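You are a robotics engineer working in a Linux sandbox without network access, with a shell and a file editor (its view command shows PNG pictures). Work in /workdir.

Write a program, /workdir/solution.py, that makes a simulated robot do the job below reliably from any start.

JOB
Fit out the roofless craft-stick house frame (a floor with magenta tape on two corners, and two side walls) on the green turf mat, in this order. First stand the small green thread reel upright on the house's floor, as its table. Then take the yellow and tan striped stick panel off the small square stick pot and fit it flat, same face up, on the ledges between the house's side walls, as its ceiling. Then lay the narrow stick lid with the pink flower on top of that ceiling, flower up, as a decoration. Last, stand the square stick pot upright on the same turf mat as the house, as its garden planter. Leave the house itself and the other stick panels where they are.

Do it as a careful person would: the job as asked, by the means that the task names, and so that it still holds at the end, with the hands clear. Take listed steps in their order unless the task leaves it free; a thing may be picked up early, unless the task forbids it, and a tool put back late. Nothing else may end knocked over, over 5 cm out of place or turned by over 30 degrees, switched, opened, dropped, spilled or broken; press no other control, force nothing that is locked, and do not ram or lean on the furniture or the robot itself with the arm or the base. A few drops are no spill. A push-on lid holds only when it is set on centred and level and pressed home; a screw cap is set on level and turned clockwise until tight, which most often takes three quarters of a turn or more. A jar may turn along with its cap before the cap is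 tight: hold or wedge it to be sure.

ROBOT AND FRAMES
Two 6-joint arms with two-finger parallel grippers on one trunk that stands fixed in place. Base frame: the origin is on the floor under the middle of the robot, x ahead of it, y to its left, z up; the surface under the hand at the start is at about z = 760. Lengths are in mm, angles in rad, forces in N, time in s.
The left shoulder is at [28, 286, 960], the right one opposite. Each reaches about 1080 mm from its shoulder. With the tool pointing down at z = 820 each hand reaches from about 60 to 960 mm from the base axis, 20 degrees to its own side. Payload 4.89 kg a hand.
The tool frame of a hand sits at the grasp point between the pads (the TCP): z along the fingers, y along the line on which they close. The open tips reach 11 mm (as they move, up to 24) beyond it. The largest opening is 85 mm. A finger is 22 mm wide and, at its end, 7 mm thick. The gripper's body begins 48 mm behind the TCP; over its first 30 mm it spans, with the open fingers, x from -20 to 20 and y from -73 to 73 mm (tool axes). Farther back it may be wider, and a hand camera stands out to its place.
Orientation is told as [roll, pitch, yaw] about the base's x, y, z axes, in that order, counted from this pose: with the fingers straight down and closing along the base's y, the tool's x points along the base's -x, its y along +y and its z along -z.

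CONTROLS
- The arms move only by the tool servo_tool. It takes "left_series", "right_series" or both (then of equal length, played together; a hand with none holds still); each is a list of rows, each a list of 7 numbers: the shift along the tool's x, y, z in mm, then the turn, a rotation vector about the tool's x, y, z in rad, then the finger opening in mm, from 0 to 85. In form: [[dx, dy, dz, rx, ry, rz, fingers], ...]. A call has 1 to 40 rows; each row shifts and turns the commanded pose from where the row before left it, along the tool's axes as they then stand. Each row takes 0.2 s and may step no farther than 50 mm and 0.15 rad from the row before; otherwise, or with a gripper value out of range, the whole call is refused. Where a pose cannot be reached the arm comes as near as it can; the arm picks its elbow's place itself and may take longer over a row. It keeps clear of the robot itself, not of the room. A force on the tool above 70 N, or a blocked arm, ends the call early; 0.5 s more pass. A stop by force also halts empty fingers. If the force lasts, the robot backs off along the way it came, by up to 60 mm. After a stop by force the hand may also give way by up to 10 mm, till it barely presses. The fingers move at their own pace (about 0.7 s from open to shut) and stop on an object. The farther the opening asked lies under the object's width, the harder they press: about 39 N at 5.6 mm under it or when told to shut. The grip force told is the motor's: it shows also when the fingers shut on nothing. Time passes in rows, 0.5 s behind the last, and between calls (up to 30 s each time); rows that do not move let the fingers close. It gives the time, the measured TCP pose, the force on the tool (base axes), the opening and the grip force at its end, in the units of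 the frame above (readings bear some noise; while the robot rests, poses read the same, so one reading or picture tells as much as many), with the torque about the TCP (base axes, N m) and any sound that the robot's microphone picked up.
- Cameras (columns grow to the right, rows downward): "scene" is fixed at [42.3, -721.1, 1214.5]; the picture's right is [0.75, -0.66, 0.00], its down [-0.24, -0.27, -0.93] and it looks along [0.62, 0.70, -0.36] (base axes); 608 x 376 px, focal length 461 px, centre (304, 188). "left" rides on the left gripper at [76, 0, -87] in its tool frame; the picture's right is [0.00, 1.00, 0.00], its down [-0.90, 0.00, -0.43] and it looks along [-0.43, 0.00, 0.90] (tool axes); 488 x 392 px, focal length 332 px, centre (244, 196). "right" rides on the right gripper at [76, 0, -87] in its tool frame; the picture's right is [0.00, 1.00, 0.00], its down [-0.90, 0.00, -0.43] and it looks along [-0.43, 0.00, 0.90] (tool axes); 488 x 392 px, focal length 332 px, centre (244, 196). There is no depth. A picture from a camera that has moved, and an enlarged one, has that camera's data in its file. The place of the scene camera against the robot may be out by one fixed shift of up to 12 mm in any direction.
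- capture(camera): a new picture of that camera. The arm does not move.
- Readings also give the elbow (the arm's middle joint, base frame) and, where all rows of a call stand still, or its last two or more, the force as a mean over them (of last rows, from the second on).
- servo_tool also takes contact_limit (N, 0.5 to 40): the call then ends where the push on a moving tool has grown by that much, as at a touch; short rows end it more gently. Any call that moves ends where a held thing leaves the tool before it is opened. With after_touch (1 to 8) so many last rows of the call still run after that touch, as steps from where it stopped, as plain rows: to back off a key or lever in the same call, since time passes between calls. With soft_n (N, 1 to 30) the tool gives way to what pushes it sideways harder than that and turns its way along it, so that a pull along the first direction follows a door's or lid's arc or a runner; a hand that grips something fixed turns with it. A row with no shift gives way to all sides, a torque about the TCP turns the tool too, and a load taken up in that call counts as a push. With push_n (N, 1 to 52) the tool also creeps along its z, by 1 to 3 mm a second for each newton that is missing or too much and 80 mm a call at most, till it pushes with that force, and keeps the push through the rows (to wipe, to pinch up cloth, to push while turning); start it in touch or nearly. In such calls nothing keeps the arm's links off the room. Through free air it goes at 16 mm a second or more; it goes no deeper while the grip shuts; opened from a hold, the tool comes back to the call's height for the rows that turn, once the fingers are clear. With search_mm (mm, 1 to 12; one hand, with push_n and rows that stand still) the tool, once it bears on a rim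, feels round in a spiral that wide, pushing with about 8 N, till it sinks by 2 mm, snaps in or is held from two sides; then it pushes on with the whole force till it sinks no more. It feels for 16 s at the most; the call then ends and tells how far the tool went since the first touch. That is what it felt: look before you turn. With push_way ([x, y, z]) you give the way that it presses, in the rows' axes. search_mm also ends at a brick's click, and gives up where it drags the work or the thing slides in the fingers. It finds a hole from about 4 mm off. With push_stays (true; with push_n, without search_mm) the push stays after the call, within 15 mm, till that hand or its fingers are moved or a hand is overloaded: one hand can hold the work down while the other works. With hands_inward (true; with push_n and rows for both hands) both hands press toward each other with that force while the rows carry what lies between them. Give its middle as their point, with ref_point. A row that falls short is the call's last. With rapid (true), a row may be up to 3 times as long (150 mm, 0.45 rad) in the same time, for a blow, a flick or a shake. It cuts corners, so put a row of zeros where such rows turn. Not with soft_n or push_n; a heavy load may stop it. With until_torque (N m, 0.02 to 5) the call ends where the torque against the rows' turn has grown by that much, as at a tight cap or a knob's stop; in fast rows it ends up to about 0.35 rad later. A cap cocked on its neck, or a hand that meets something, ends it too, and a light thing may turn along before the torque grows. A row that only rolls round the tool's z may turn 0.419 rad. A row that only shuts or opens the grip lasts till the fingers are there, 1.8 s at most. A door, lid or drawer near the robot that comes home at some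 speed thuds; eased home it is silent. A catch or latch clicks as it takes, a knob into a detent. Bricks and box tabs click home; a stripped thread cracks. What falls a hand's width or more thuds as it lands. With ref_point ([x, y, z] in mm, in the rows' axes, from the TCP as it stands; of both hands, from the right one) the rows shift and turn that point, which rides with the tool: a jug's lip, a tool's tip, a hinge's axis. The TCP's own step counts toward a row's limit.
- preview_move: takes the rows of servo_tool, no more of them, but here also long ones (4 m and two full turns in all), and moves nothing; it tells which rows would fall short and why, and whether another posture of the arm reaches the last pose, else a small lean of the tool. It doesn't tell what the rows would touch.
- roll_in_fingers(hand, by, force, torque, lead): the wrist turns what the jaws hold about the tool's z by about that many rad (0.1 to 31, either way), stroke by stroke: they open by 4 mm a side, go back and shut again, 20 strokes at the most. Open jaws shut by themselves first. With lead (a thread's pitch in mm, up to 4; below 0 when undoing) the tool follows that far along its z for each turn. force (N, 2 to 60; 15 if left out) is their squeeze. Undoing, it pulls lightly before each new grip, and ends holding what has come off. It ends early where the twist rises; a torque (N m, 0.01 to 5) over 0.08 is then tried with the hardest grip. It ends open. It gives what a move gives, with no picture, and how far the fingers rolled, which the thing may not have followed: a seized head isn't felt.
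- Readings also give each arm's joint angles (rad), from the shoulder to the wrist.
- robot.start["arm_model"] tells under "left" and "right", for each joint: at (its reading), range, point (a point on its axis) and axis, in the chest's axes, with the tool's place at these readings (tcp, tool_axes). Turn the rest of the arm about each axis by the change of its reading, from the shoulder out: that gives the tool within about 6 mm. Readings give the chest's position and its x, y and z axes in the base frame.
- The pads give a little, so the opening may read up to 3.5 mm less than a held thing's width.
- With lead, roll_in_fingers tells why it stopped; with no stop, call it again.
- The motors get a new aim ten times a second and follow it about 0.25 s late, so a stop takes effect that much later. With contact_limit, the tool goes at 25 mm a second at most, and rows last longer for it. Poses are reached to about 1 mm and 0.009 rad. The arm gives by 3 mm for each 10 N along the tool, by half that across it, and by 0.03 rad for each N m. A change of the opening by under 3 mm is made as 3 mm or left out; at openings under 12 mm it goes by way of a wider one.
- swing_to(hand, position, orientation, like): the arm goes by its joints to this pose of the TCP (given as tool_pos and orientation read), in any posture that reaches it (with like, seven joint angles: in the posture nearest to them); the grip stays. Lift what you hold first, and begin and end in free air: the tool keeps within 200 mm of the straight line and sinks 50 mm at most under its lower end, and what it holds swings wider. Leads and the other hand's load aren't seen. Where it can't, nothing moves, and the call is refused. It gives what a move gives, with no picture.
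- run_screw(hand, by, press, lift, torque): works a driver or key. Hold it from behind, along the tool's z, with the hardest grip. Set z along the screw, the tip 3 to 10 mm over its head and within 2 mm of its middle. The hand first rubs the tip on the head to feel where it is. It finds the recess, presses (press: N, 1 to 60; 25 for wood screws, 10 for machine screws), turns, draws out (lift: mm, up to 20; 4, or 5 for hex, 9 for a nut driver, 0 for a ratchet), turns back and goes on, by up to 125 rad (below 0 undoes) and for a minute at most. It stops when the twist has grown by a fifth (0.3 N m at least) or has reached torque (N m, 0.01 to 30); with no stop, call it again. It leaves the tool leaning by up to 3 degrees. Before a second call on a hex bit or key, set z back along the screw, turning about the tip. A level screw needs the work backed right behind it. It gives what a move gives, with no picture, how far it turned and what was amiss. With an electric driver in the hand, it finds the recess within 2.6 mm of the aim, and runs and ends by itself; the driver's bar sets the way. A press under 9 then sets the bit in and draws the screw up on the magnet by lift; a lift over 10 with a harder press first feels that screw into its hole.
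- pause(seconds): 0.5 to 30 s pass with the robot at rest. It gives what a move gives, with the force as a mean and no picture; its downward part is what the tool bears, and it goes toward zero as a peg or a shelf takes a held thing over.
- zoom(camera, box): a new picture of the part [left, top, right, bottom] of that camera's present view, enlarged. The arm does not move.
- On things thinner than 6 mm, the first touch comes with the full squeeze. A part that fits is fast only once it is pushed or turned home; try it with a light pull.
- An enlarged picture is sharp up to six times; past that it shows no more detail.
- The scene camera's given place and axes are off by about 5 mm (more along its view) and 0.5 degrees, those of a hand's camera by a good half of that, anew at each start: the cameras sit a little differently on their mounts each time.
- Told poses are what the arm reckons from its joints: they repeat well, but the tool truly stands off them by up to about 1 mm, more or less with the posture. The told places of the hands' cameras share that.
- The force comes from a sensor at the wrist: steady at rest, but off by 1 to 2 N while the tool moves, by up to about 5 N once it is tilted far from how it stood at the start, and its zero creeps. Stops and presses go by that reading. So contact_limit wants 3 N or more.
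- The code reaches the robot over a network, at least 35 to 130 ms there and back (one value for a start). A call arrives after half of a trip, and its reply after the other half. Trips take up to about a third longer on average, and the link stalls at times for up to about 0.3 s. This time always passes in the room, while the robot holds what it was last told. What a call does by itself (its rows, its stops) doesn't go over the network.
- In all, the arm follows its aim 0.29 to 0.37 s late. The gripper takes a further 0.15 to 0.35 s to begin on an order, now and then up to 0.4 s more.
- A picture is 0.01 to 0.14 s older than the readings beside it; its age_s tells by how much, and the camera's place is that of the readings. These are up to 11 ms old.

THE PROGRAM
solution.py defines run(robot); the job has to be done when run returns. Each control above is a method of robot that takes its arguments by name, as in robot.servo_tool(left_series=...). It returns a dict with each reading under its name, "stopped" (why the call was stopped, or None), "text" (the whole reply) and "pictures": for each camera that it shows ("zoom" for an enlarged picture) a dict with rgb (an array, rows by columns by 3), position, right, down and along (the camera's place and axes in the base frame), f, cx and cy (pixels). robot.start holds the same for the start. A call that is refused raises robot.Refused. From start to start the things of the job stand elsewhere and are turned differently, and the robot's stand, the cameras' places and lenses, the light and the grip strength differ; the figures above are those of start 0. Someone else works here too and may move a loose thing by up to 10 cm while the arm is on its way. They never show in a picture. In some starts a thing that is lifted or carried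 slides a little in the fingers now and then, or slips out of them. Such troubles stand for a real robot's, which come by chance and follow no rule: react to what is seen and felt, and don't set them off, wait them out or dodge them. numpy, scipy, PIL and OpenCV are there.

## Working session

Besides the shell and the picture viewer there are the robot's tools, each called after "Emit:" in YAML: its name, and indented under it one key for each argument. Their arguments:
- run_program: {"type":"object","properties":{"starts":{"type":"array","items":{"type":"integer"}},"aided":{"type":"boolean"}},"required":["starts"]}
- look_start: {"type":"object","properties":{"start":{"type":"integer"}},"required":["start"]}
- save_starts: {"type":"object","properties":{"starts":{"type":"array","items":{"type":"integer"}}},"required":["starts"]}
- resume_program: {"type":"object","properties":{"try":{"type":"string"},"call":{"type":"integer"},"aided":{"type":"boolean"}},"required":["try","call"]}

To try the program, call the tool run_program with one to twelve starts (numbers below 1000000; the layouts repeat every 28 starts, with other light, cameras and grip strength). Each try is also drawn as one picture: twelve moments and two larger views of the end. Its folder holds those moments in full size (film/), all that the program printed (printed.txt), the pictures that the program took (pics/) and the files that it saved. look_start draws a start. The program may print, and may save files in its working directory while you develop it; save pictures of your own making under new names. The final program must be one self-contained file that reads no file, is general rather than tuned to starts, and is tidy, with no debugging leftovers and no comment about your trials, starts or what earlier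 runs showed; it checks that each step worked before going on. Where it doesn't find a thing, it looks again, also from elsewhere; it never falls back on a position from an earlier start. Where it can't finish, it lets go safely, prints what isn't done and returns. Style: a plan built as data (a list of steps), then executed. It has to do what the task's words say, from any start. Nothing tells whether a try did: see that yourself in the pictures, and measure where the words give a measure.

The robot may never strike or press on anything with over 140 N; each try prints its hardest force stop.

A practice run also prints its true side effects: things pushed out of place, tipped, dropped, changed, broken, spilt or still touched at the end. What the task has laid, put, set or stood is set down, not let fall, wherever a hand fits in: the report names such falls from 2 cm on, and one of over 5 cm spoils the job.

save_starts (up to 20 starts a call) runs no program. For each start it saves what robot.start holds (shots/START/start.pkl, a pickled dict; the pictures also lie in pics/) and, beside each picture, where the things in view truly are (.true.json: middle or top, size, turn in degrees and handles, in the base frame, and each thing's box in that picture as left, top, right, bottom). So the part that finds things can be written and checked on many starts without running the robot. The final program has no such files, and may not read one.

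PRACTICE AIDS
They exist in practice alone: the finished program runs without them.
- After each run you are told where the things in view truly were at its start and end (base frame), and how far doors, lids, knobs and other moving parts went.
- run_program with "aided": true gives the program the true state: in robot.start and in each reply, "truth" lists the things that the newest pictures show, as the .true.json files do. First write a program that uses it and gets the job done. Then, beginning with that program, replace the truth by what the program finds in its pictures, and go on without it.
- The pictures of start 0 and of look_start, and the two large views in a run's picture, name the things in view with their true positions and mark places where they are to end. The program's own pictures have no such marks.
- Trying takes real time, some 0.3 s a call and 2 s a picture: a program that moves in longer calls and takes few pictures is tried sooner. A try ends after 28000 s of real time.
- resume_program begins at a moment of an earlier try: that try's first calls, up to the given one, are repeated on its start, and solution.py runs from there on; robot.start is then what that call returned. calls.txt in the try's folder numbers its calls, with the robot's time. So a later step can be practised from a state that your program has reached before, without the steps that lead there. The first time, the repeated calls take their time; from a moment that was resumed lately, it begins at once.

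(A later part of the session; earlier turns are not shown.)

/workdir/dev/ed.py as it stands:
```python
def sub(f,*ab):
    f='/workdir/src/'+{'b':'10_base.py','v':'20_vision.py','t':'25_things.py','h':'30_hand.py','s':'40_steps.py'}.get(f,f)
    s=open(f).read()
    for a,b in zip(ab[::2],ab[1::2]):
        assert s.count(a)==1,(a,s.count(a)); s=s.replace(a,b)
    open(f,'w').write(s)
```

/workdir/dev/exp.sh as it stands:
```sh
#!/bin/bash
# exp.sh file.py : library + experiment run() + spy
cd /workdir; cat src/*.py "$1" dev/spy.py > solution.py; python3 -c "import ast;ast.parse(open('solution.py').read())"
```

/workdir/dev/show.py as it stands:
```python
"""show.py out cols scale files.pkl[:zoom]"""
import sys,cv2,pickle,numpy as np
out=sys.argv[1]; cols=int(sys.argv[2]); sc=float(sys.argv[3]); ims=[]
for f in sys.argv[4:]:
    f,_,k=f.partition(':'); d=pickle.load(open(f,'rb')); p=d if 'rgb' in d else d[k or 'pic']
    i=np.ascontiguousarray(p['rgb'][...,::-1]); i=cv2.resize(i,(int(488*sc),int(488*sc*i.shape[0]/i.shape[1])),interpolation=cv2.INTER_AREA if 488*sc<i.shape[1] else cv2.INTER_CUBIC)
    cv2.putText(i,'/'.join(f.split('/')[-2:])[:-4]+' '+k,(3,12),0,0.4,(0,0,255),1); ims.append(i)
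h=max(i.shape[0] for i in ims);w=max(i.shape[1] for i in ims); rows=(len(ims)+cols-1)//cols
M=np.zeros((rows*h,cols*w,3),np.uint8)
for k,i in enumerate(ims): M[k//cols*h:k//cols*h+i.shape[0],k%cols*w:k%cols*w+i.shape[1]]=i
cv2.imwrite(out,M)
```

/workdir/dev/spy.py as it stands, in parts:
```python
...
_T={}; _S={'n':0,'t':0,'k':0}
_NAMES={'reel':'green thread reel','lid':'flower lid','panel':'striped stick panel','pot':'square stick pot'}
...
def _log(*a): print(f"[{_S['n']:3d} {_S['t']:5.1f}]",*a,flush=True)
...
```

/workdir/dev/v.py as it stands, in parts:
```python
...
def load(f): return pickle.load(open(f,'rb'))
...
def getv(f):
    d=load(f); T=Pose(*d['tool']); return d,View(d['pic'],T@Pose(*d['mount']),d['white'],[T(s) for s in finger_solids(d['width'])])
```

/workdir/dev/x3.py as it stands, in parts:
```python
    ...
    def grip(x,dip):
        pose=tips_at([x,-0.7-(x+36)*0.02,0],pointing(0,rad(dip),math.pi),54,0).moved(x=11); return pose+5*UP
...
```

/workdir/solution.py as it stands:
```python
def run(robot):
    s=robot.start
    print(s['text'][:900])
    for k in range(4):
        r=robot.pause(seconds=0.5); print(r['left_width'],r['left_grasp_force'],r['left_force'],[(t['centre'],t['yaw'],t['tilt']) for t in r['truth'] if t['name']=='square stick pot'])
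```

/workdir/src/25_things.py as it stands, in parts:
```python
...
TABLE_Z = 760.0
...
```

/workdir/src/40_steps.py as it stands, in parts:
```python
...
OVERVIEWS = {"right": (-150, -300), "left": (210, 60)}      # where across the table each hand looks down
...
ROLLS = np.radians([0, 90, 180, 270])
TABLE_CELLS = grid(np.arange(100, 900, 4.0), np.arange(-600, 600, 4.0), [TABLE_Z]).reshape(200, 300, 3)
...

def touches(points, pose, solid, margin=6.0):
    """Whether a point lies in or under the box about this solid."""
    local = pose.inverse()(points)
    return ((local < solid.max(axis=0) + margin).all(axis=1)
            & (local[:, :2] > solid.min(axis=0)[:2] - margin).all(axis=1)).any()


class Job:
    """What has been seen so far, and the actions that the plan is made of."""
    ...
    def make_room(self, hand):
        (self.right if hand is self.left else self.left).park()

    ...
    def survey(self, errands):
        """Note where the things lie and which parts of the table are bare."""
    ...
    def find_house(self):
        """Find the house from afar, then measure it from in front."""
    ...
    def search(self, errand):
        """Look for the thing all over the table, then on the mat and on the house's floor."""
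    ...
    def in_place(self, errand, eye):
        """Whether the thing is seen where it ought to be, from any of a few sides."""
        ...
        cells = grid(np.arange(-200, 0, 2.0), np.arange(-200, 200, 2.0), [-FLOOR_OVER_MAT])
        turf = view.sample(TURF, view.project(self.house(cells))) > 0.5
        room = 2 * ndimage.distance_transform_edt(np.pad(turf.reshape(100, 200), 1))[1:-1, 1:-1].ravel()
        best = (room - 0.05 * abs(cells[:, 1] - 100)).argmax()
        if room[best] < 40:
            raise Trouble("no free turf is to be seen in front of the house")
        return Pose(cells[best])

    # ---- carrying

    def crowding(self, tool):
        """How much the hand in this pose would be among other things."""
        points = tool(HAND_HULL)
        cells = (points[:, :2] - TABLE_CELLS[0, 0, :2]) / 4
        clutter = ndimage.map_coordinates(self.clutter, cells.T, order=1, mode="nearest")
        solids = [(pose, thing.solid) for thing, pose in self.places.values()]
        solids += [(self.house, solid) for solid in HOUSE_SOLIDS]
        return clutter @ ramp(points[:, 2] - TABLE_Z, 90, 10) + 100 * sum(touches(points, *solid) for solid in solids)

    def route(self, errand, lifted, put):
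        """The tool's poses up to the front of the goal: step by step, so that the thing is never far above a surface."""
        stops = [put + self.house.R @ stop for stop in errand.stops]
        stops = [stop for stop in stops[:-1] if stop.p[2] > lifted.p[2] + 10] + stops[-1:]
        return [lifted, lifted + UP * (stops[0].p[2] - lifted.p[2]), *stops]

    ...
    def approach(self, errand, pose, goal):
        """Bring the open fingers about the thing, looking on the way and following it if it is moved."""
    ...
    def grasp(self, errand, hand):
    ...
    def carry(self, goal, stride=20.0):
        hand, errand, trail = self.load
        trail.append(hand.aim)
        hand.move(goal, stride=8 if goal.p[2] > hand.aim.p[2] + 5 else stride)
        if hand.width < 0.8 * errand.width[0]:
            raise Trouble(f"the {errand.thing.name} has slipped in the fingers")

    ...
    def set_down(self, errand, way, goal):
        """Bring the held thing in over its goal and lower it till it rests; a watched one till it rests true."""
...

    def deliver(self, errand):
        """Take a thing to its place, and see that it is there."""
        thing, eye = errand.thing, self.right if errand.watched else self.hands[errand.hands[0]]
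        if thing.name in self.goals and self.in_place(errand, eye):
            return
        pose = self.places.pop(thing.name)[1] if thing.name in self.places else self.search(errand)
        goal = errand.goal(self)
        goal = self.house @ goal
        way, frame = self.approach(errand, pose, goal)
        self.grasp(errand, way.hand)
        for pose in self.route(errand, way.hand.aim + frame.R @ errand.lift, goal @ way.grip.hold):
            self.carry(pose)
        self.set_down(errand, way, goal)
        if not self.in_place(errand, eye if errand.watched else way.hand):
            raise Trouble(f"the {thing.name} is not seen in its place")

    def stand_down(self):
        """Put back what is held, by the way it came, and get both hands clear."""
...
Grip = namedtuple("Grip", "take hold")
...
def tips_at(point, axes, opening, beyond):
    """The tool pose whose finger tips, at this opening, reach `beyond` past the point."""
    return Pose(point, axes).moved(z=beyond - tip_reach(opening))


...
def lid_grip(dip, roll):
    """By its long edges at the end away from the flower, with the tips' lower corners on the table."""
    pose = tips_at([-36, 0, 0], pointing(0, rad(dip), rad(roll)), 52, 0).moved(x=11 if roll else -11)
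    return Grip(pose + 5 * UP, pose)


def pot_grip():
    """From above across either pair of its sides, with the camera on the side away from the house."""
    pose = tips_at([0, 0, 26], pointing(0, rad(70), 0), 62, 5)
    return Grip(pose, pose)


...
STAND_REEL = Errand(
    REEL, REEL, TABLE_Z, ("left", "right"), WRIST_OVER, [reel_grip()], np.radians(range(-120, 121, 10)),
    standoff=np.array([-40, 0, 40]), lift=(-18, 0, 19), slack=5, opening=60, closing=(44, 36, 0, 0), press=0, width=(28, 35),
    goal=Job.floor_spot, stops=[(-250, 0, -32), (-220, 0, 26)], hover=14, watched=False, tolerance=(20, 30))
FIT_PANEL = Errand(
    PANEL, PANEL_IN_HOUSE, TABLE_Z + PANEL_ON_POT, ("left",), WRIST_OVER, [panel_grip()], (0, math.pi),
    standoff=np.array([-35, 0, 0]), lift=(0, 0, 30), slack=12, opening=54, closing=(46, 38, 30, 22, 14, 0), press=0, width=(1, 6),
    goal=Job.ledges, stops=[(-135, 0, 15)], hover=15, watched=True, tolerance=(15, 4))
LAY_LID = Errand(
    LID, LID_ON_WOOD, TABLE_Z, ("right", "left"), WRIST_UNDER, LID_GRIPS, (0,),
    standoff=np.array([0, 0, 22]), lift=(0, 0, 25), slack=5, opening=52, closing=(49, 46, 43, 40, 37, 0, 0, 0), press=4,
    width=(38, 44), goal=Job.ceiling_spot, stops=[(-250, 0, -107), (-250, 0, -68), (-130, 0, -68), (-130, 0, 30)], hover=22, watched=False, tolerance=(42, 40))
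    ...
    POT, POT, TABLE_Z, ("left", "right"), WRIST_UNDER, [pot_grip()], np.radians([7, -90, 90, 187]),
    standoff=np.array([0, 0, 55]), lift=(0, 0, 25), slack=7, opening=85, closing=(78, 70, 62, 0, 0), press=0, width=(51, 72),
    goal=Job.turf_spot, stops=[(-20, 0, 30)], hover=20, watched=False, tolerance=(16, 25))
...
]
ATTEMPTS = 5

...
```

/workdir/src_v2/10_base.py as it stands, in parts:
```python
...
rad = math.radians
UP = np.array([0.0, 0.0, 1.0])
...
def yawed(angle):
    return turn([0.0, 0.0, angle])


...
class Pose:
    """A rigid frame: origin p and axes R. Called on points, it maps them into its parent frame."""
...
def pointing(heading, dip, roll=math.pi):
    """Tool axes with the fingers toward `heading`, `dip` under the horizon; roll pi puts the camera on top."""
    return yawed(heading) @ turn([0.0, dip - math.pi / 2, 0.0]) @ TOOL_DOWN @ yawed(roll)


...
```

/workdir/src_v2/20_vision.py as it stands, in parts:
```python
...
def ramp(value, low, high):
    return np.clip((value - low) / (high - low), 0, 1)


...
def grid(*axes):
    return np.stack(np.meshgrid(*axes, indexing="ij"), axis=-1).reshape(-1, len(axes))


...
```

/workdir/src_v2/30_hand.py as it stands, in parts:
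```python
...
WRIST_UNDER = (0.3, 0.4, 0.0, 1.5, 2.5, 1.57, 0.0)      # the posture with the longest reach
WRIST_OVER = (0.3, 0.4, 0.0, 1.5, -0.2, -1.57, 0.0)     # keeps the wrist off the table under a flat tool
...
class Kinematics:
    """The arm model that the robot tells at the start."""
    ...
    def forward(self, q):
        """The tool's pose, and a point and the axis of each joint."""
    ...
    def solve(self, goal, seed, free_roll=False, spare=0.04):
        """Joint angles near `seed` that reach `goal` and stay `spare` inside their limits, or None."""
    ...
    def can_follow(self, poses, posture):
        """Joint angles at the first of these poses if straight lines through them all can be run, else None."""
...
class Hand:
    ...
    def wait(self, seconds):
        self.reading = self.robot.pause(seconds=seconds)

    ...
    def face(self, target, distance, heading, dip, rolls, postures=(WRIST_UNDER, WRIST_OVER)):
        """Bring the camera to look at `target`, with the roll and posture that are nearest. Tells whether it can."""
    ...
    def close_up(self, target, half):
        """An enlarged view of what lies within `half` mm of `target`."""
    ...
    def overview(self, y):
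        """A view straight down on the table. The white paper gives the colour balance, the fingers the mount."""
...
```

Emit:
resume_program:
  try: "023_start20"
  call: 97
  aided: true

```text
start 20: the program ran to its end; ended at 173 s after 4 calls; force stops 0; side effects: square pot is still touched; picture: runs/024_start20/film.png
truly, at the start (base frame, mm): green thread reel middle [499.0, -70.0, 770.0], turned 71.0 degrees; house frame floor top [895.0, 38.0, 857.0], turned -86.0 degrees; striped stick panel middle [602.0, 180.0, 807.0], turned -90.0 degrees; house frame ledges top [895.0, 38.0, 928.0], turned -86.0 degrees; flower lid middle [595.0, -340.0, 773.0], turned 124.0 degrees; top of the striped panel top [602.0, 180.0, 809.0], turned -90.0 degrees; square stick pot middle [601.0, 180.0, 783.0], turned -90.0 degrees; green turf mat middle [878.0, 13.0, 833.0], turned -90.0 degrees; roof panel middle [972.0, -191.0, 895.0], turned -109.0 degrees; pen stand with a star middle [759.0, 342.0, 802.0], turned -114.0 degrees; braided stick pot middle [854.0, 393.0, 887.0], turned -90.0 degrees; olive lattice basket middle [890.0, 345.0, 857.0], turned -122.0 degrees; pink-lined stick pot middle [915.0, 373.0, 883.0], turned -90.0 degrees; small brown stand middle [894.0, 337.0, 797.0], turned -122.0 degrees; maroon bottle cap middle [600.0, -80.0, 766.0], turned -90.0 degrees; pink tin middle [842.0, 540.0, 830.0], turned -90.0 degrees
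truly, at the end (base frame, mm): green thread reel middle [873.0, 37.0, 867.0], turned 138.0 degrees; house frame floor top [895.0, 38.0, 857.0], turned -86.0 degrees; striped stick panel middle [895.0, 38.0, 930.0], turned -85.0 degrees; house frame ledges top [895.0, 38.0, 928.0], turned -86.0 degrees; flower lid middle [895.0, 35.0, 945.0], turned 11.0 degrees; top of the striped panel top [895.0, 38.0, 932.0], turned -85.0 degrees; square stick pot middle [601.0, 182.0, 783.0], turned -90.0 degrees; green turf mat middle [878.0, 13.0, 833.0], turned -90.0 degrees; roof panel middle [972.0, -191.0, 895.0], turned -109.0 degrees; pen stand with a star middle [759.0, 342.0, 802.0], turned -114.0 degrees; maroon bottle cap middle [600.0, -80.0, 766.0], turned -90.0 degrees; skewer panel middle [897.0, 157.0, 840.0], turned -83.0 degrees; small brown stand middle [894.0, 337.0, 797.0], turned -122.0 degrees; purple tape piece middle [519.0, -651.0, 764.0], turned -95.0 degrees; braided stick pot middle [854.0, 393.0, 887.0], turned -90.0 degrees; olive lattice basket middle [890.0, 345.0, 857.0], turned -122.0 degrees
truly, parts that move: bead box lid turns from 0 (shut) to 150 (open) degrees: -0 at the start, -0 to -0 on the way, -0 at the end
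time_s: 169.2
left_tool_pos: [595.7, 182.0, 799.2]
left_orientation: [0.0, -0.349, 0.112]
left_force: [-0.5, 0.7, 2.0]
left_mean force: [-0.6, 0.65, 1.83]
left_torque: [-0.09, -0.02, -0.04]
left_width: 72.5
left_grasp_force: 36.7
left_joint angles: [0.237, 0.504, 0.0, 2.105, 2.939, 1.688, 0.33]
left_elbow: [258.0, 365.0, 1332.0]
right_tool_pos: [499.1, -539.6, 1080.4]
right_orientation: [0.0, -0.174, 0.004]
right_force: [0.1, 1.2, -0.7]
right_mean force: [-0.05, 1.46, -0.67]
right_torque: [-0.18, -0.01, -0.01]
right_width: 85.2
right_grasp_force: 0.2
right_joint angles: [-0.621, -0.218, 0.0, 1.97, 1.894, 1.47, -0.618]
right_elbow: [-11.0, -360.9, 1375.1]
left joints allow a turn about the tool's z of: [3.316, -2.618]
chest position: [-0.0, -0.1, 960.0]
chest axes: [[1.0, 0.0, 0.0], [0.0, 1.0, 0.0], [0.0, 0.0, 1.0]]
72.5 36.2 [-0.4, 0.8, 2.0] [([601.0, 182.0, 783.0], -90.0, 0)]
72.5 36.3 [-0.6, 0.6, 2.8] [([601.0, 182.0, 783.0], -90.0, 0)]
72.5 35.8 [-0.5, 0.9, 2.2] [([601.0, 182.0, 783.0], -90.0, 0)]
72.5 36.6 [-0.6, 0.7, 2.2] [([601.0, 182.0, 783.0], -90.0, 0)]
```

```bash
cd /workdir && python dev/show.py view/a.png 3 1.2 runs/023_start20/v25.pkl runs/023_start20/v26.pkl runs/023_start20/v27.pkl && ls runs/024_start20/ runs/024_start20/pics | head -20
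```

```text
runs/024_start20/:
calls.txt
film
film.png
printed.txt
solution.pyls: cannot access 'runs/024_start20/pics': No such file or directory
```

View /workdir/view/a.png

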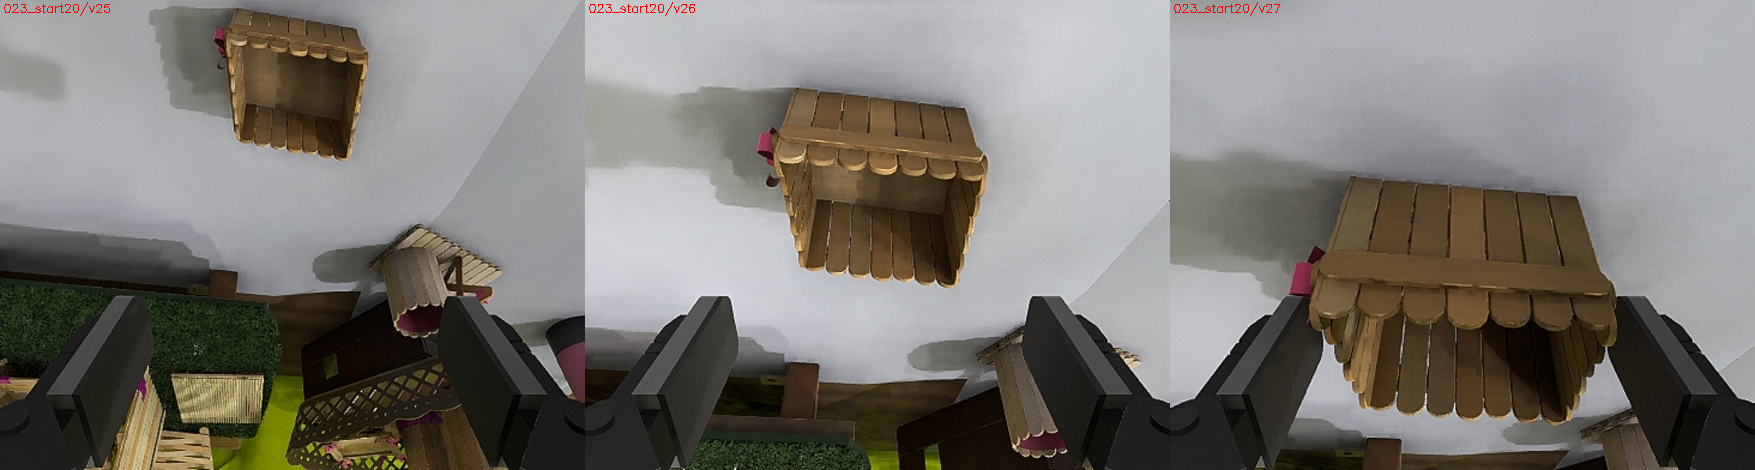

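```bash
cd /workdir && python - <<'E'
exec(open('/workdir/dev/ed.py').read())
sub('s','''    """From above across either pair of its sides, with the camera on the side away from the house."""
    pose = tips_at([0, 0, 26]''','''    """From above across either pair of its sides, clear of the bow at its near corner."""
    pose = tips_at([6, 0, 26]''','width=(51, 72)','width=(51, 76)','ATTEMPTS = 5','ATTEMPTS = 6')
E
cat > dev/r1.py <<'E'
import glob,pickle,sys
for f in sorted(glob.glob('/workdir/src/*.py')): exec(open(f).read())
S=pickle.load(open('/workdir/shots/0/start.pkl','rb')); K={h:Kinematics(S,h) for h in('left','right')}
print(K['left'].limits)
spots=[(400,-250),(550,-300),(600,-50),(450,0),(680,0)]
for pn,post in(('over',WRIST_OVER),('under',WRIST_UNDER)):
  for dp,zp in((0,831),(15,838),(27,782),(38,785)):
    ok=[h for h in K if K[h].solve(Pose([520,0,zp],pointing(0,rad(dp))),post,True,0.1) is not None]
    if not ok: print(pn,dp,'put no'); continue
    for dt in(50,65,80,90):
      row=''
      for x,y in spots:
        for hd in range(0,360,30):
            take=Pose([x,y,795],pointing(rad(hd),rad(dt),0)); put=Pose([520,0,zp],pointing(0,rad(dp)))
            r=[take+UP*165,take,take+UP*90,put+UP*60,put]
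            row+='.lrb'[sum((1+i) for i,h in enumerate(K) if K[h].can_follow(r,post) is not None)]
        row+=' '
      print(pn,dp,dt,row,flush=True)
E
python dev/r1.py
```

```text
[[-2.96706  2.96706]
 [-1.65806  1.95477]
 [ 0.       0.     ]
 [ 0.3      2.86234]
 [-1.15192  4.76475]
 [-2.96706  2.96706]
 [-3.05433  3.05433]]
over 0 50 ..........rr ............ ............ ............ ............ 
over 0 65 ..........rr ............ ............ ............ ............ 
over 0 80 ...........r ............ ............ ............ ............ 
over 0 90 ............ ............ ............ ............ ............ 
over 15 50 ...........r ............ ............ ............ ............ 
over 15 65 ..........rr ............ ............ ............ ............ 
over 15 80 ...........r ............ ............ ............ ............ 
over 15 90 ............ ............ ............ ............ ............ 
over 27 50 ..r........r ............ ............ ............ ............ 
over 27 65 ..r.......rr ............ ............ ............ ............ 
over 27 80 ...........r ............ ............ ............ ............ 
over 27 90 ............ ............ ............ ............ ............ 
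over 38 50 ..r........r ............ ............ ............ ............ 
over 38 65 ..r.......rr ............ ............ ............ ............ 
over 38 80 ..r........r ............ ............ ............ ............ 
over 38 90 ............ ............ ............ ............ ............ 
under 0 put no
under 15 50 lllrrrlbbbbl bbrrrr.rbbbb bbbbrrblbbbb bbbbbrblbbbb bbbbrr.llbbb 
under 15 65 lllbrblbbbbb bbrrrr.rbbbb bbbbbrblbbbb bbbbbrblbbbb bbbbbrblbbbb 
under 15 80 bbbbrblbbbbb bbrrrr.rbbbb bbbbbrblbbbb bbbbbrblbbbb bbbbbrblbbbb 
under 15 90 bbbbrblbbbbb rrrrrblbbbbb bbbbbrblbbbb bbbbbrblbbbb bbbbbrblbbbb 
under 27 50 lllrrrlbbbbl bbrrrr.rbbbb bbbbrrblbbbb bbbbbrblbbbb bbbbrr.llbbb 
under 27 65 lllbrblbbbbb bbrrrr.rbbbb bbbbbrblbbbb bbbbbrblbbbb bbbbbrblbbbb 
under 27 80 bbbbrblbbbbb bbrrrr.rbbbb bbbbbrblbbbb bbbbbrblbbbb bbbbbrblbbbb 
under 27 90 bbbbrblbbbbb bbbbbblbbbbb bbbbbrblbbbb bbbbbrblbbbb bbbbbrblbbbb 
under 38 50 lllrrrlbbbbl bbrrrr.rbbbb bbbbrrblbbbb bbbbbrblbbbb bbbbrr.llbbb 
under 38 65 lllbrblbbbbb bbrrrr.rbbbb bbbbbrblbbbb bbbbbrblbbbb bbbbbrblbbbb 
under 38 80 bbbbrblbbbbb bbrrrr.rbbbb bbbbbrblbbbb bbbbbrblbbbb bbbbbrblbbbb 
under 38 90 bbbbrblbbbbb bbbbbblbbbbb bbbbbrblbbbb bbbbbrblbbbb bbbbbrblbbbb 
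```

```bash
cd /workdir && cat > dev/r2.py <<'E'
import glob,pickle,sys
for f in sorted(glob.glob('/workdir/src/*.py')): exec(open(f).read())
np.set_printoptions(precision=0,suppress=True,linewidth=200)
S=pickle.load(open('/workdir/shots/0/start.pkl','rb')); K={h:Kinematics(S,h) for h in('left','right')}
for dp,zp in((15,838),(25,838),(30,838),(38,785),(45,785),(50,795)):
  for x in (420,520,650):
    q=K['right'].solve(Pose([x,0,zp],pointing(0,rad(dp))),WRIST_UNDER,True,0.1)
    print(dp,zp,x,None if q is None else K['right'].forward(q)[1][2:].ravel())
E
python dev/r2.py; grep -n "v[23][0-9] " runs/016_start12/log.txt | cut -c1-120 | head -20; python - <<'E'
import pickle,glob
for k in (28,29,30,31,32,33):
    d=pickle.load(open(f'/workdir/runs/016_start12/v{k}.pkl','rb')); print(k,d['hand'],d['tool'][0],d['truth']['flower lid'])
E
```

```text
15 838 420 None
15 838 520 [ 304. -162. 1193.  352. -115.  807.  261.  -25.  807.  383.   -0.  875.]
15 838 650 None
25 838 420 None
25 838 520 [ 286. -191. 1238.  350. -129.  857.  261.  -38.  857.  391.   -0.  898.]
25 838 650 [ 336. -220. 1214.  462. -133.  853.  390.  -28.  853.  521.   -0.  898.]
30 838 420 None
30 838 520 [ 275. -207. 1258.  352. -135.  881.  265.  -43.  881.  397.   -0.  909.]
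30 838 650 [ 326. -231. 1232.  464. -137.  877.  393.  -32.  877.  527.   -0.  909.]
38 785 420 None
38 785 520 [ 290. -205. 1246.  360. -143.  865.  275.  -48.  865.  408.   -0.  872.]
38 785 650 [ 338. -230. 1219.  471. -144.  861.  402.  -37.  861.  538.   -0.  872.]
45 785 420 None
45 785 520 [ 278. -226. 1269.  370. -148.  896.  288.  -51.  896.  420.   -0.  885.]
45 785 650 [ 328. -244. 1239.  482. -148.  892.  414.  -40.  892.  549.   -0.  885.]
50 795 420 None
50 795 520 [ 264. -245. 1289.  379. -151.  926.  299.  -53.  926.  429.   -0.  904.]
50 795 650 [ 316. -257. 1257.  491. -151.  922.  425.  -42.  922.  559.   -0.  904.]
42:[ 68 116.2] v20 lid [0.0, 0.72] [ 612.1 -377.6  760. ] 36 err [-1.7  2.2  0. ] -2.3 tilt 0
43:[ 68 116.2] v20 lid [0.72] [ 612.1 -377.6  760. ] 36 err [-1.7  2.2  0. ] -2.3 tilt 0
45:[ 72 120.4] v21 lid [0.9, 0.9] [ 623.6 -395.5  760. ] 39 err [-0.2  0.3  0. ] -0.5 tilt 0
46:[ 72 120.4] v21 lid [0.9] [ 623.6 -395.5  760. ] 39 err [-0.2  0.3  0. ] -0.5 tilt 0
48:[ 76 124.1] v22 lid [0.89, 0.89] [ 623.3 -395.5  760. ] 39 err [-0.5  0.3  0. ] -0.4 tilt 0
49:[ 76 124.1] v22 lid [0.89] [ 623.3 -395.5  760. ] 39 err [-0.5  0.3  0. ] -0.4 tilt 0
50:[ 78 126.0] v23 lid [0.89, 0.89] [ 624.  -395.3  760. ] 40 err [0.2 0.6 0. ] 0.3 tilt 0
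51:[ 78 126.0] v23 lid [0.89] [ 624.  -395.3  760. ] 40 err [0.2 0.6 0. ] 0.3 tilt 0
52:[ 80 127.4] v24 lid [0.89, 0.89] [ 624.  -395.5  760. ] 39 err [0.3 0.4 0. ] -0.4 tilt 0
53:[ 80 127.4] v24 lid [0.89] [ 624.  -395.5  760. ] 39 err [0.3 0.4 0. ] -0.4 tilt 0
60:[ 91 148.4] v26 lid [0.76] [ 576.5 -364.1  760. ] 69 err [-0.5 -0.8  0. ] -1.4 tilt 0
62:[ 94 154.1] v27 lid [0.88, 0.88] [ 576.1 -363.7  760. ] 70 err [-0.9 -0.4  0. ] -0.5 tilt 0
63:[ 94 154.1] v27 lid [0.88] [ 576.1 -363.7  760. ] 70 err [-0.9 -0.4  0. ] -0.5 tilt 0
64:[ 96 156.2] v28 lid [0.89, 0.89] [ 576.4 -363.4  760. ] 71 err [-0.6 -0.1  0. ] 0.0 tilt 0
65:[ 96 156.2] v28 lid [0.89] [ 576.4 -363.4  760. ] 71 err [-0.6 -0.1  0. ] 0.0 tilt 0
66:[ 98 157.6] v29 lid [0.87, 0.87] [ 576.4 -363.6  760. ] 71 err [-0.6 -0.3  0. ] 0.3 tilt 0
67:[ 98 157.6] v29 lid [0.87] [ 576.4 -363.6  760. ] 71 err [-0.6 -0.3  0. ] 0.3 tilt 0
28 right [ 565.1 -394.9  810. ] {'name': 'flower lid', 'centre': [580.0, -364.0, 773.0], 'size': [104.0, 54.0, 26.0], 'yaw': 77.0, 'tilt': 0, 'foot_top_z': [760.0, 786.0]}
29 right [ 565.6 -394.4  788.3] {'name': 'flower lid', 'centre': [580.0, -364.0, 773.0], 'size': [104.0, 54.0, 26.0], 'yaw': 77.0, 'tilt': 0, 'foot_top_z': [760.0, 786.0]}
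30 right [ 551.6 -150.7 1109.9] {'name': 'flower lid', 'centre': [621.0, -369.0, 760.0], 'size': [104.0, 54.0, 26.0], 'yaw': 61.0, 'tilt': 157, 'foot_top_z': [732.0, 789.0]}
31 right [ 550.9 -299.5 1109.4] {'name': 'flower lid', 'centre': [621.0, -369.0, 760.0], 'size': [104.0, 54.0, 26.0], 'yaw': 61.0, 'tilt': 157, 'foot_top_z': [732.0, 789.0]}
32 left [ 550.7  209.6 1108.4] {'name': 'flower lid', 'centre': [621.0, -369.0, 760.0], 'size': [104.0, 54.0, 26.0], 'yaw': 61.0, 'tilt': 157, 'foot_top_z': [732.0, 789.0]}
33 left [ 550.9   59.9 1108.4] {'name': 'flower lid', 'centre': [621.0, -369.0, 760.0], 'size': [104.0, 54.0, 26.0], 'yaw': 61.0, 'tilt': 157, 'foot_top_z': [732.0, 789.0]}
```

```bash
cd /workdir && cat dev/y1.py | head -40; ls runs/019_start12 | head -30; cat runs/019_start12/printed.txt | head; diff <(cat runs/019_start12/solution.py | sed -n '/^def run/,/^# =====/p') /dev/null | tail -40 | cut -c1-200 | head -60
```

```text
exec(open('dev/v.py').read())
fs=['runs/017_start6/v02.pkl','runs/016_start12/v24.pkl','runs/016_start12/v23.pkl','runs/016_start12/v29.pkl']+sorted(glob.glob('runs/016_start17/v*.pkl'))[17:21]
PET=joined([rim(PINK, circle(14.7*math.cos(a),14.7*math.sin(a),6.7,8,a-1.3,2.6),0,1.5) for a in np.radians(range(-20,340,72))])
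V=[]
for f in fs:
    d,v=getv(f)
    if 'flower lid' not in d['truth']: continue
    P=true_pose(d,LID)
    e=edge(WOOD,(-38,-20,2),(0,-22,2),(0,-1,0))
    print(f,P.p,round(math.degrees(P.yaw)),v.camera.p, (P.inverse()@v.camera).p)
    V.append((d,v,P))
def cost(x,gap=1.5):
    F=Pose(x[:3],turn(np.radians(x[3:6]))); E=Edges(PET.rows*np.r_[1,[x[6]/100]*3,[1]*6])
    return -sum((3 if k==0 else 1)*agreement(v,E,P@F,gap) for k,(d,v,P) in enumerate(V[:4]))
best=None
for rx in (15,30):
  for ry in(-15,0):
    r=optimize.minimize(cost,[29.5,7.8,17,rx,ry,0,100],method='Powell',options=dict(xtol=.01,ftol=1e-4))
    print(r.x,r.fun)
    if best is None or r.fun<best.fun: best=r
x=best.x; F=Pose(x[:3],turn(np.radians(x[3:6]))); E=Edges(PET.rows*np.r_[1,[x[6]/100]*3,[1]*6]); print(F.R[:,2])
mont([draw(v,d['pic'],E,P@F,1) for d,v,P in V[:3]],3,'/tmp/a.png')
calls.txt
film
film.png
log.txt
printed.txt
solution.py

< def run(robot):
<     job = Job(robot)
<     for index, (says, action, *details) in enumerate(PLAN):
<         for _ in range(ATTEMPTS):
<             try:
<                 action(job, *details)
<                 break
<             except (Trouble, robot.Refused) as trouble:
<                 print(f"Could not {says}: {trouble}")
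<                 with suppress(Trouble, robot.Refused):
<                     job.stand_down()
<         else:
<             print("Not done: " + "; ".join(step[0] for step in PLAN[index:]))
<             return
<     with suppress(Trouble, robot.Refused):
<         job.stand_down()
<     print("All four things are in their places.")
< 
< def run(robot):
<     r=robot.start
<     def rep(r):
<         P=Pose(r['right_tool_pos'],Rotation.from_euler("xyz", r['right_orientation']).as_matrix() @ TOOL_DOWN)
<         o=_T['flower lid']; _log(P.p,'w',r['right_width'],'g',r['right_grasp_force'],o['centre'],o['yaw'],o['tilt'],P.inverse()(o['centre']),r.get('stopped'))
<         return P
<     P=rep(r)
<     for k in range(20):
<         s=P.R.T@UP*10
<         r=robot.servo_tool(right_series=[[*map(float,s),0,0,0,35]]); rep(r)
<         if r['stopped']: break
<     rep(robot.pause(seconds=1))
< 
< 
< # ======== dev logging
< def run(robot):
<     old=sys.stdout; sys.stdout=open('log.txt','w'); _patch()
<     try: _run0(_Spy(robot))
<     except Exception as e:
<         traceback.print_exc(file=sys.stdout); print('EXC',repr(e)[:150],file=old)
<     finally: sys.stdout.close(); sys.stdout=old
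<     print(*[l[:150] for l in open('log.txt').read().split('\n') if l.startswith(('Could','Not done','All four'))],sep='\n')
```

```bash
cd /workdir && cat > dev/x4.py <<'E'

def resumed(robot,n):
    s=pickle.load(open(f'/workdir/shots/{n}/start.pkl','rb'))
    robot.start={**s,**{k:v for k,v in robot.start.items() if k!='pictures'}}
def run(robot):
    resumed(robot,12)
    job=Job(robot); job.stand_down(); h=job.right
    h.overview(-150); h.overview(-300); c=np.array(_T['flower lid']['centre'])+UP*10
    for hd,dip in((0,90),(0,45),(60,45),(-60,45),(-120,55),(120,55),(180,60)):
        if h.face(c,200,rad(hd),rad(dip),ROLLS): h.close_up(c,60); _log(hd,dip)
E
dev/exp.sh dev/x4.py; sed -n 100,106p runs/016_start12/calls.txt
```

```text
100 162.1 s servo_tool
101 163.5 s servo_tool
102 165.0 s servo_tool
103 166.5 s pause
104 168.5 s servo_tool
105 173.1 s servo_tool
106 176.8 s servo_tool
```

Emit:
resume_program:
  try: "016_start12"
  call: 103
  aided: true

```text
start 12: the program ran to its end; ended at 220 s after 33 calls; force stops 0; side effects: box lid was dropped, not set down; flower lid was let fall 19 cm into its place; picture: runs/025_start12/film.png
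truly, at the start (base frame, mm): green thread reel middle [662.0, -185.0, 770.0], turned -58.0 degrees; house frame floor top [945.0, -12.0, 857.0], turned -86.0 degrees; striped stick panel middle [652.0, 130.0, 807.0], turned -90.0 degrees; house frame ledges top [945.0, -12.0, 928.0], turned -86.0 degrees; flower lid middle [582.0, -328.0, 773.0], turned 48.0 degrees; top of the striped panel top [652.0, 130.0, 809.0], turned -90.0 degrees; square stick pot middle [651.0, 130.0, 783.0], turned -90.0 degrees; green turf mat middle [928.0, -37.0, 833.0], turned -90.0 degrees; roof panel middle [1022.0, -241.0, 895.0], turned -109.0 degrees; pen stand with a star middle [809.0, 292.0, 802.0], turned -114.0 degrees; braided stick pot middle [904.0, 343.0, 887.0], turned -90.0 degrees; olive lattice basket middle [940.0, 295.0, 857.0], turned -122.0 degrees; pink-lined stick pot middle [965.0, 323.0, 883.0], turned -90.0 degrees; skewer panel middle [947.0, 107.0, 840.0], turned -83.0 degrees; maroon bottle cap middle [650.0, -130.0, 766.0], turned -90.0 degrees; wood chip middle [810.0, -70.0, 838.0], turned -115.0 degrees
truly, at the end (base frame, mm): green thread reel middle [925.0, -13.0, 867.0], turned -83.0 degrees; house frame floor top [945.0, -12.0, 857.0], turned -86.0 degrees; striped stick panel middle [944.0, -12.0, 930.0], turned -85.0 degrees; house frame ledges top [945.0, -12.0, 928.0], turned -86.0 degrees; flower lid middle [518.0, -460.0, 773.0], turned 121.0 degrees; top of the striped panel top [944.0, -12.0, 932.0], turned -85.0 degrees; square stick pot middle [651.0, 130.0, 783.0], turned -90.0 degrees; green turf mat middle [928.0, -37.0, 833.0], turned -90.0 degrees; roof panel middle [1022.0, -241.0, 895.0], turned -109.0 degrees; round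 jute trivet middle [812.0, -542.0, 763.0], turned -90.0 degrees; white tape liner middle [835.0, -343.0, 832.0], its own corners [[841.0, -319.0, 831.0], [799.0, -392.0, 829.0], [818.0, -377.0, 831.0], [877.0, -305.0, 837.0]], 100% lying open; bead box lid middle [906.0, -381.0, 857.0], turned to -0.0 degrees (shut 0.0, open 150.0); clear bead box middle [906.0, -381.0, 842.0], turned -140.0 degrees; maroon bottle cap middle [650.0, -130.0, 766.0], turned -90.0 degrees; craft stick middle [895.0, -291.0, 831.0], turned -40.0 degrees; sealed carton middle [948.0, -509.0, 789.0], turned -92.0 degrees
truly, parts that move: bead box lid turns from 0 (shut) to 150 (open) degrees: -0 at the start, -0 to -0 on the way, -0 at the end
```

```bash
cd /workdir && python - <<'E'
exec(open('/workdir/dev/ed.py').read())
sub('s','''    def deliver(self, errand):
        """Take a thing to its place, and see that it is there."""
        thing, eye = errand.thing, self.right if errand.watched else self.hands[errand.hands[0]]
        if thing.name in self.goals and self.in_place(errand, eye):
            return
        pose = self.places.pop(thing.name)[1] if thing.name in self.places else self.search(errand)
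        goal = errand.goal(self)
        goal = self.house @ goal
        way, frame = self.approach(errand, pose, goal)
        self.grasp(errand, way.hand)
        for pose in self.route(errand, way.hand.aim + frame.R @ errand.lift, goal @ way.grip.hold):
            self.carry(pose)
        self.set_down(errand, way, goal)
        if not self.in_place(errand, eye if errand.watched else way.hand):
''','''    def bring(self, errand, pose):
        """Take the thing from where it is seen and set it down at the errand's goal. Gives the hand that did it."""
        goal = errand.goal(self)
        goal = self.house @ goal
        way, frame = self.approach(errand, pose, goal)
        self.grasp(errand, way.hand)
        for stop in self.route(errand, way.hand.aim + frame.R @ errand.lift, goal @ way.grip.hold):
            self.carry(stop)
        self.set_down(errand, way, goal)
        return way.hand

    def deliver(self, errand):
        """Take a thing to its place, and see that it is there."""
        thing, eye = errand.thing, self.right if errand.watched else self.hands[errand.hands[0]]
        if thing.name in self.goals and self.in_place(errand, eye):
            return
        hand = self.bring(errand, self.places.pop(thing.name)[1] if thing.name in self.places else self.search(errand))
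        if not self.in_place(errand, eye if errand.watched else hand):
''',
'''    # ---- carrying
''','''    def bare_spot(self):
        """The place in front of the mat with the most bare table about it."""
        cells = grid(np.arange(-330, -250, 5.0), np.arange(-350, 100, 5.0), [TABLE_Z - self.house.p[2]])
        room = ndimage.distance_transform_edt(self.clutter < 0.3)
        return Pose(cells[under(self.house(cells), room).argmax()])

    # ---- carrying
''',
'''        cells = (points[:, :2] - TABLE_CELLS[0, 0, :2]) / 4
        clutter = ndimage.map_coordinates(self.clutter, cells.T, order=1, mode="nearest")
''','''        clutter = under(points, self.clutter) @ ramp(points[:, 2] - TABLE_Z, 90, 10)
''',
'''        return clutter @ ramp(points[:, 2] - TABLE_Z, 90, 10) + 100 *''','''        return clutter + 100 *''',
'''def touches(points''','''def under(points, table_map):
    """What a map over the table's cells holds below these points."""
    return ndimage.map_coordinates(table_map, (points - TABLE_CELLS[0, 0])[:, :2].T / 4, order=1, mode="nearest")


def touches(points''')
E
cat > dev/x5.py <<'E'

def topple(job,e,take,hold,yaw,**k):
    def goal(j): return j.bare_spot()@Pose(R=yawed(rad(yaw)))
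    x=e._replace(grips=[Grip(t,hold) for t in take],goal=goal,stops=[(0,0,100)],hover=15,posture=WRIST_UNDER,**k)
    p=job.places.pop(e.thing.name)[1] if e.thing.name in job.places else job.search(e)
    for _ in range(3):
        try:
            h=job.bring(x,p); job.goals.pop(e.thing.name); return h
        except Trouble as t: _log('T',t); job.stand_down(); p=job.search(e)
def shots(job,h,name):
    h.wait(1); c=np.array(_T[_NAMES[name]]['centre']); c[2]=770
    for hd,dip in((0,90),(0,50),(70,45),(-60,45),(-130,55),(180,60)):
        if h.face(c,200,rad(hd),rad(dip),ROLLS): h.close_up(c,60); _log(hd,dip,_T[_NAMES[name]])
def run(robot):
    job=Job(robot); job.survey([STAND_REEL, FIT_PANEL, LAY_LID]); job.find_house()
    h=topple(job,LAY_LID,[lid_grip(d,0).take for d in(50,55,60)],Pose([-40,0,92],pointing(0,rad(20))),0)
    shots(job,h,'lid'); job.stand_down()
    h=topple(job,STAND_REEL,[tips_at([0,0,5],pointing(0,rad(70),0),32,0)],tips_at([0,0,17],pointing(0,rad(38)),32,0),0,standoff=np.array([0,0,40]),lift=(0,0,25))
    shots(job,h,'reel'); job.stand_down()
    for hand in job.hands.values():
        job.make_room(hand)
        for y in OVERVIEWS[hand.name]: hand.overview(y)
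E
dev/exp.sh dev/x5.py
```

```text
(no output)
```

Emit:
run_program:
  starts: [7,13]
  aided: true

```text
start 7: the program ran to its end; ended at 143 s after 118 calls; force stops 0; side effects: none; picture: runs/026_start7/film.png
truly, at the start (base frame, mm): green thread reel middle [412.0, -101.0, 770.0], turned -96.0 degrees; house frame floor top [895.0, 38.0, 857.0], turned -86.0 degrees; striped stick panel middle [602.0, 180.0, 807.0], turned -90.0 degrees; house frame ledges top [895.0, 38.0, 928.0], turned -86.0 degrees; flower lid middle [615.0, -239.0, 773.0], turned 28.0 degrees; top of the striped panel top [602.0, 180.0, 809.0], turned -90.0 degrees; square stick pot middle [601.0, 180.0, 783.0], turned -90.0 degrees; green turf mat middle [878.0, 13.0, 833.0], turned -90.0 degrees; roof panel middle [972.0, -191.0, 895.0], turned -109.0 degrees; maroon bottle cap middle [600.0, -80.0, 766.0], turned -90.0 degrees; white tape liner middle [785.0, -293.0, 832.0], its own corners [[791.0, -269.0, 831.0], [749.0, -342.0, 829.0], [768.0, -327.0, 831.0], [827.0, -255.0, 837.0]], 100% lying open; white tape liner middle [821.0, -259.0, 834.0], its own corners [[791.0, -222.0, 834.0], [841.0, -301.0, 830.0], [851.0, -296.0, 833.0], [815.0, -234.0, 839.0]], 100% lying open; pen stand with a star middle [759.0, 342.0, 802.0], turned -114.0 degrees; white tape liner middle [837.0, -218.0, 838.0], its own corners [[837.0, -184.0, 837.0], [820.0, -246.0, 836.0], [842.0, -229.0, 838.0], [843.0, -182.0, 838.0]], 100% lying open; white tape liner middle [838.0, -294.0, 831.0], its own corners [[834.0, -286.0, 831.0], [816.0, -312.0, 831.0], [865.0, -292.0, 832.0], [866.0, -282.0, 830.0]], 100% lying open; craft stick middle [845.0, -241.0, 831.0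], turned -40.0 degrees
truly, at the end (base frame, mm): green thread reel middle [412.0, -101.0, 770.0], turned -96.0 degrees; house frame floor top [895.0, 38.0, 857.0], turned -86.0 degrees; striped stick panel middle [602.0, 180.0, 807.0], turned -90.0 degrees; house frame ledges top [895.0, 38.0, 928.0], turned -86.0 degrees; flower lid middle [615.0, -239.0, 773.0], turned 28.0 degrees; top of the striped panel top [602.0, 180.0, 809.0], turned -90.0 degrees; square stick pot middle [601.0, 180.0, 783.0], turned -90.0 degrees; green turf mat middle [878.0, 13.0, 833.0], turned -90.0 degrees; roof panel middle [972.0, -191.0, 895.0], turned -109.0 degrees; maroon bottle cap middle [600.0, -80.0, 766.0], turned -90.0 degrees; wood chip middle [760.0, -20.0, 838.0], turned -115.0 degrees; white tape liner middle [785.0, -293.0, 832.0], its own corners [[791.0, -269.0, 831.0], [749.0, -342.0, 829.0], [768.0, -327.0, 831.0], [827.0, -255.0, 837.0]], 100% lying open; white tape liner middle [837.0, -218.0, 838.0], its own corners [[837.0, -184.0, 837.0], [820.0, -246.0, 836.0], [842.0, -229.0, 838.0], [843.0, -182.0, 838.0]], 100% lying open; white tape liner middle [821.0, -259.0, 834.0], its own corners [[791.0, -222.0, 834.0], [841.0, -301.0, 830.0], [851.0, -296.0, 833.0], [815.0, -234.0, 839.0]], 100% lying open; craft stick middle [852.0, -191.0, 838.0], turned -81.0 degrees; craft stick middle [855.0, -202.0, 840.0], turned -168.0 degrees
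truly, parts that move: bead box lid turns from 0 (shut) to 150 (open) degrees: -0 at the start, -0 to -0 on the way, -0 at the end
EXC AttributeError("'NoneType' object has no attribute 'wait'")

start 13: the program ran to its end; ended at 43 s after 24 calls; force stops 0; side effects: none; picture: runs/026_start13/film.png
truly, at the start (base frame, mm): green thread reel middle [451.0, 147.0, 770.0], turned 82.0 degrees; house frame floor top [895.0, 38.0, 857.0], turned -86.0 degrees; striped stick panel middle [602.0, 180.0, 807.0], turned -90.0 degrees; house frame ledges top [895.0, 38.0, 928.0], turned -86.0 degrees; flower lid middle [498.0, -361.0, 773.0], turned 44.0 degrees; top of the striped panel top [602.0, 180.0, 809.0], turned -90.0 degrees; square stick pot middle [601.0, 180.0, 783.0], turned -90.0 degrees; green turf mat middle [878.0, 13.0, 833.0], turned -90.0 degrees; roof panel middle [972.0, -191.0, 895.0], turned -109.0 degrees; maroon bottle cap middle [600.0, -80.0, 766.0], turned -90.0 degrees; white tape liner middle [785.0, -293.0, 832.0], its own corners [[791.0, -269.0, 831.0], [749.0, -342.0, 829.0], [768.0, -327.0, 831.0], [827.0, -255.0, 837.0]], 100% lying open; pen stand with a star middle [759.0, 342.0, 802.0], turned -114.0 degrees; wood chip middle [760.0, -20.0, 838.0], turned -115.0 degrees; braided stick pot middle [854.0, 393.0, 887.0], turned -90.0 degrees; white tape liner middle [821.0, -259.0, 834.0], its own corners [[791.0, -222.0, 834.0], [841.0, -301.0, 830.0], [851.0, -296.0, 833.0], [815.0, -234.0, 839.0]], 100% lying open; white tape liner middle [837.0, -218.0, 838.0], its own corners [[837.0, -184.0, 837.0], [820.0, -246.0, 836.0], [842.0, -229.0, 838.0], [843.0, -182.0, 838.0]], 100% lying open
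truly, at the end (base frame, mm): green thread reel middle [451.0, 147.0, 770.0], turned 82.0 degrees; house frame floor top [895.0, 38.0, 857.0], turned -86.0 degrees; striped stick panel middle [602.0, 180.0, 807.0], turned -90.0 degrees; house frame ledges top [895.0, 38.0, 928.0], turned -86.0 degrees; flower lid middle [498.0, -361.0, 773.0], turned 44.0 degrees; top of the striped panel top [602.0, 180.0, 809.0], turned -90.0 degrees; square stick pot middle [601.0, 180.0, 783.0], turned -90.0 degrees; green turf mat middle [878.0, 13.0, 833.0], turned -90.0 degrees; roof panel middle [972.0, -191.0, 895.0], turned -109.0 degrees; maroon bottle cap middle [600.0, -80.0, 766.0], turned -90.0 degrees; wood chip middle [760.0, -20.0, 838.0], turned -115.0 degrees; white tape liner middle [785.0, -293.0, 832.0], its own corners [[791.0, -269.0, 831.0], [749.0, -342.0, 829.0], [768.0, -327.0, 831.0], [827.0, -255.0, 837.0]], 100% lying open; white tape liner middle [837.0, -218.0, 838.0], its own corners [[837.0, -184.0, 837.0], [820.0, -246.0, 836.0], [842.0, -229.0, 838.0], [843.0, -182.0, 838.0]], 100% lying open; white tape liner middle [821.0, -259.0, 834.0], its own corners [[791.0, -222.0, 834.0], [841.0, -301.0, 830.0], [851.0, -296.0, 833.0], [815.0, -234.0, 839.0]], 100% lying open; craft stick middle [852.0, -191.0, 838.0], turned -81.0 degrees; craft stick middle [855.0, -202.0, 840.0], turned -168.0 degrees
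truly, parts that move: bead box lid turns from 0 (shut) to 150 (open) degrees: -0 at the start, -0 to -0 on the way, -0 at the end
EXC AttributeError("'NoneType' object has no attribute 'wait'")
```

```bash
cd /workdir && grep -E " T |choose" runs/026_start*/log.txt | cut -c1-200; python - <<'E'
exec(open('/workdir/dev/v.py').read())
d,v=getv('runs/026_start7/v01.pkl')
E
```

```text
runs/026_start13/log.txt:[ 15  23.0] T no arm can take the lid where it lies and bring it to its place
runs/026_start13/log.txt:[ 18  29.5] T no arm can take the lid where it lies and bring it to its place
runs/026_start13/log.txt:[ 21  36.1] T no arm can take the lid where it lies and bring it to its place
runs/026_start7/log.txt:[ 15  23.4] choose right 21 [0] crowd 2.3 goal [564.4  26.2 760. ] house err [-0.4 -0.7 -0.1] 0.0 tilt None
runs/026_start7/log.txt:[ 21  33.1] choose right 22 [0] crowd 2.1 goal [564.4  26.2 760. ] house err [-0.4 -0.7 -0.1] 0.0 tilt None
runs/026_start7/log.txt:[ 27  39.0] choose right 22 [0] crowd 2.1 goal [564.4  26.2 760. ] house err [-0.4 -0.7 -0.1] 0.0 tilt None
runs/026_start7/log.txt:[ 33  44.8] choose right 22 [0] crowd 2.1 goal [564.4  26.2 760. ] house err [-0.4 -0.7 -0.1] 0.0 tilt None
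runs/026_start7/log.txt:[ 39  50.6] choose right 22 [0] crowd 2.1 goal [564.4  26.2 760. ] house err [-0.4 -0.7 -0.1] 0.0 tilt None
runs/026_start7/log.txt:[ 45  56.4] T the lid does not stay in one place
runs/026_start7/log.txt:[ 50  65.0] choose right 21 [0] crowd 2.3 goal [564.4  26.2 760. ] house err [-0.4 -0.7 -0.1] 0.0 tilt None
runs/026_start7/log.txt:[ 55  71.7] choose right 22 [0] crowd 2.1 goal [564.4  26.2 760. ] house err [-0.4 -0.7 -0.1] 0.0 tilt None
runs/026_start7/log.txt:[ 61  77.5] choose right 22 [0] crowd 2.1 goal [564.4  26.2 760. ] house err [-0.4 -0.7 -0.1] 0.0 tilt None
runs/026_start7/log.txt:[ 67  83.3] choose right 22 [0] crowd 2.1 goal [564.4  26.2 760. ] house err [-0.4 -0.7 -0.1] 0.0 tilt None
runs/026_start7/log.txt:[ 73  89.1] choose right 22 [0] crowd 2.1 goal [564.4  26.2 760. ] house err [-0.4 -0.7 -0.1] 0.0 tilt None
runs/026_start7/log.txt:[ 79  95.0] T the lid does not stay in one place
runs/026_start7/log.txt:[ 84 103.8] choose right 20 [0] crowd 2.3 goal [564.4  26.2 760. ] house err [-0.4 -0.7 -0.1] 0.0 tilt None
runs/026_start7/log.txt:[ 89 110.5] choose right 22 [0] crowd 2.1 goal [564.4  26.2 760. ] house err [-0.4 -0.7 -0.1] 0.0 tilt None
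runs/026_start7/log.txt:[ 95 116.4] choose right 22 [0] crowd 2.1 goal [564.4  26.2 760. ] house err [-0.4 -0.7 -0.1] 0.0 tilt None
runs/026_start7/log.txt:[101 122.3] choose right 22 [0] crowd 2.1 goal [564.4  26.2 760. ] house err [-0.4 -0.7 -0.1] 0.0 tilt None
runs/026_start7/log.txt:[107 128.1] choose right 22 [0] crowd 2.1 goal [564.4  26.2 760. ] house err [-0.4 -0.7 -0.1] 0.0 tilt None
runs/026_start7/log.txt:[113 134.1] T the lid does not stay in one place
```

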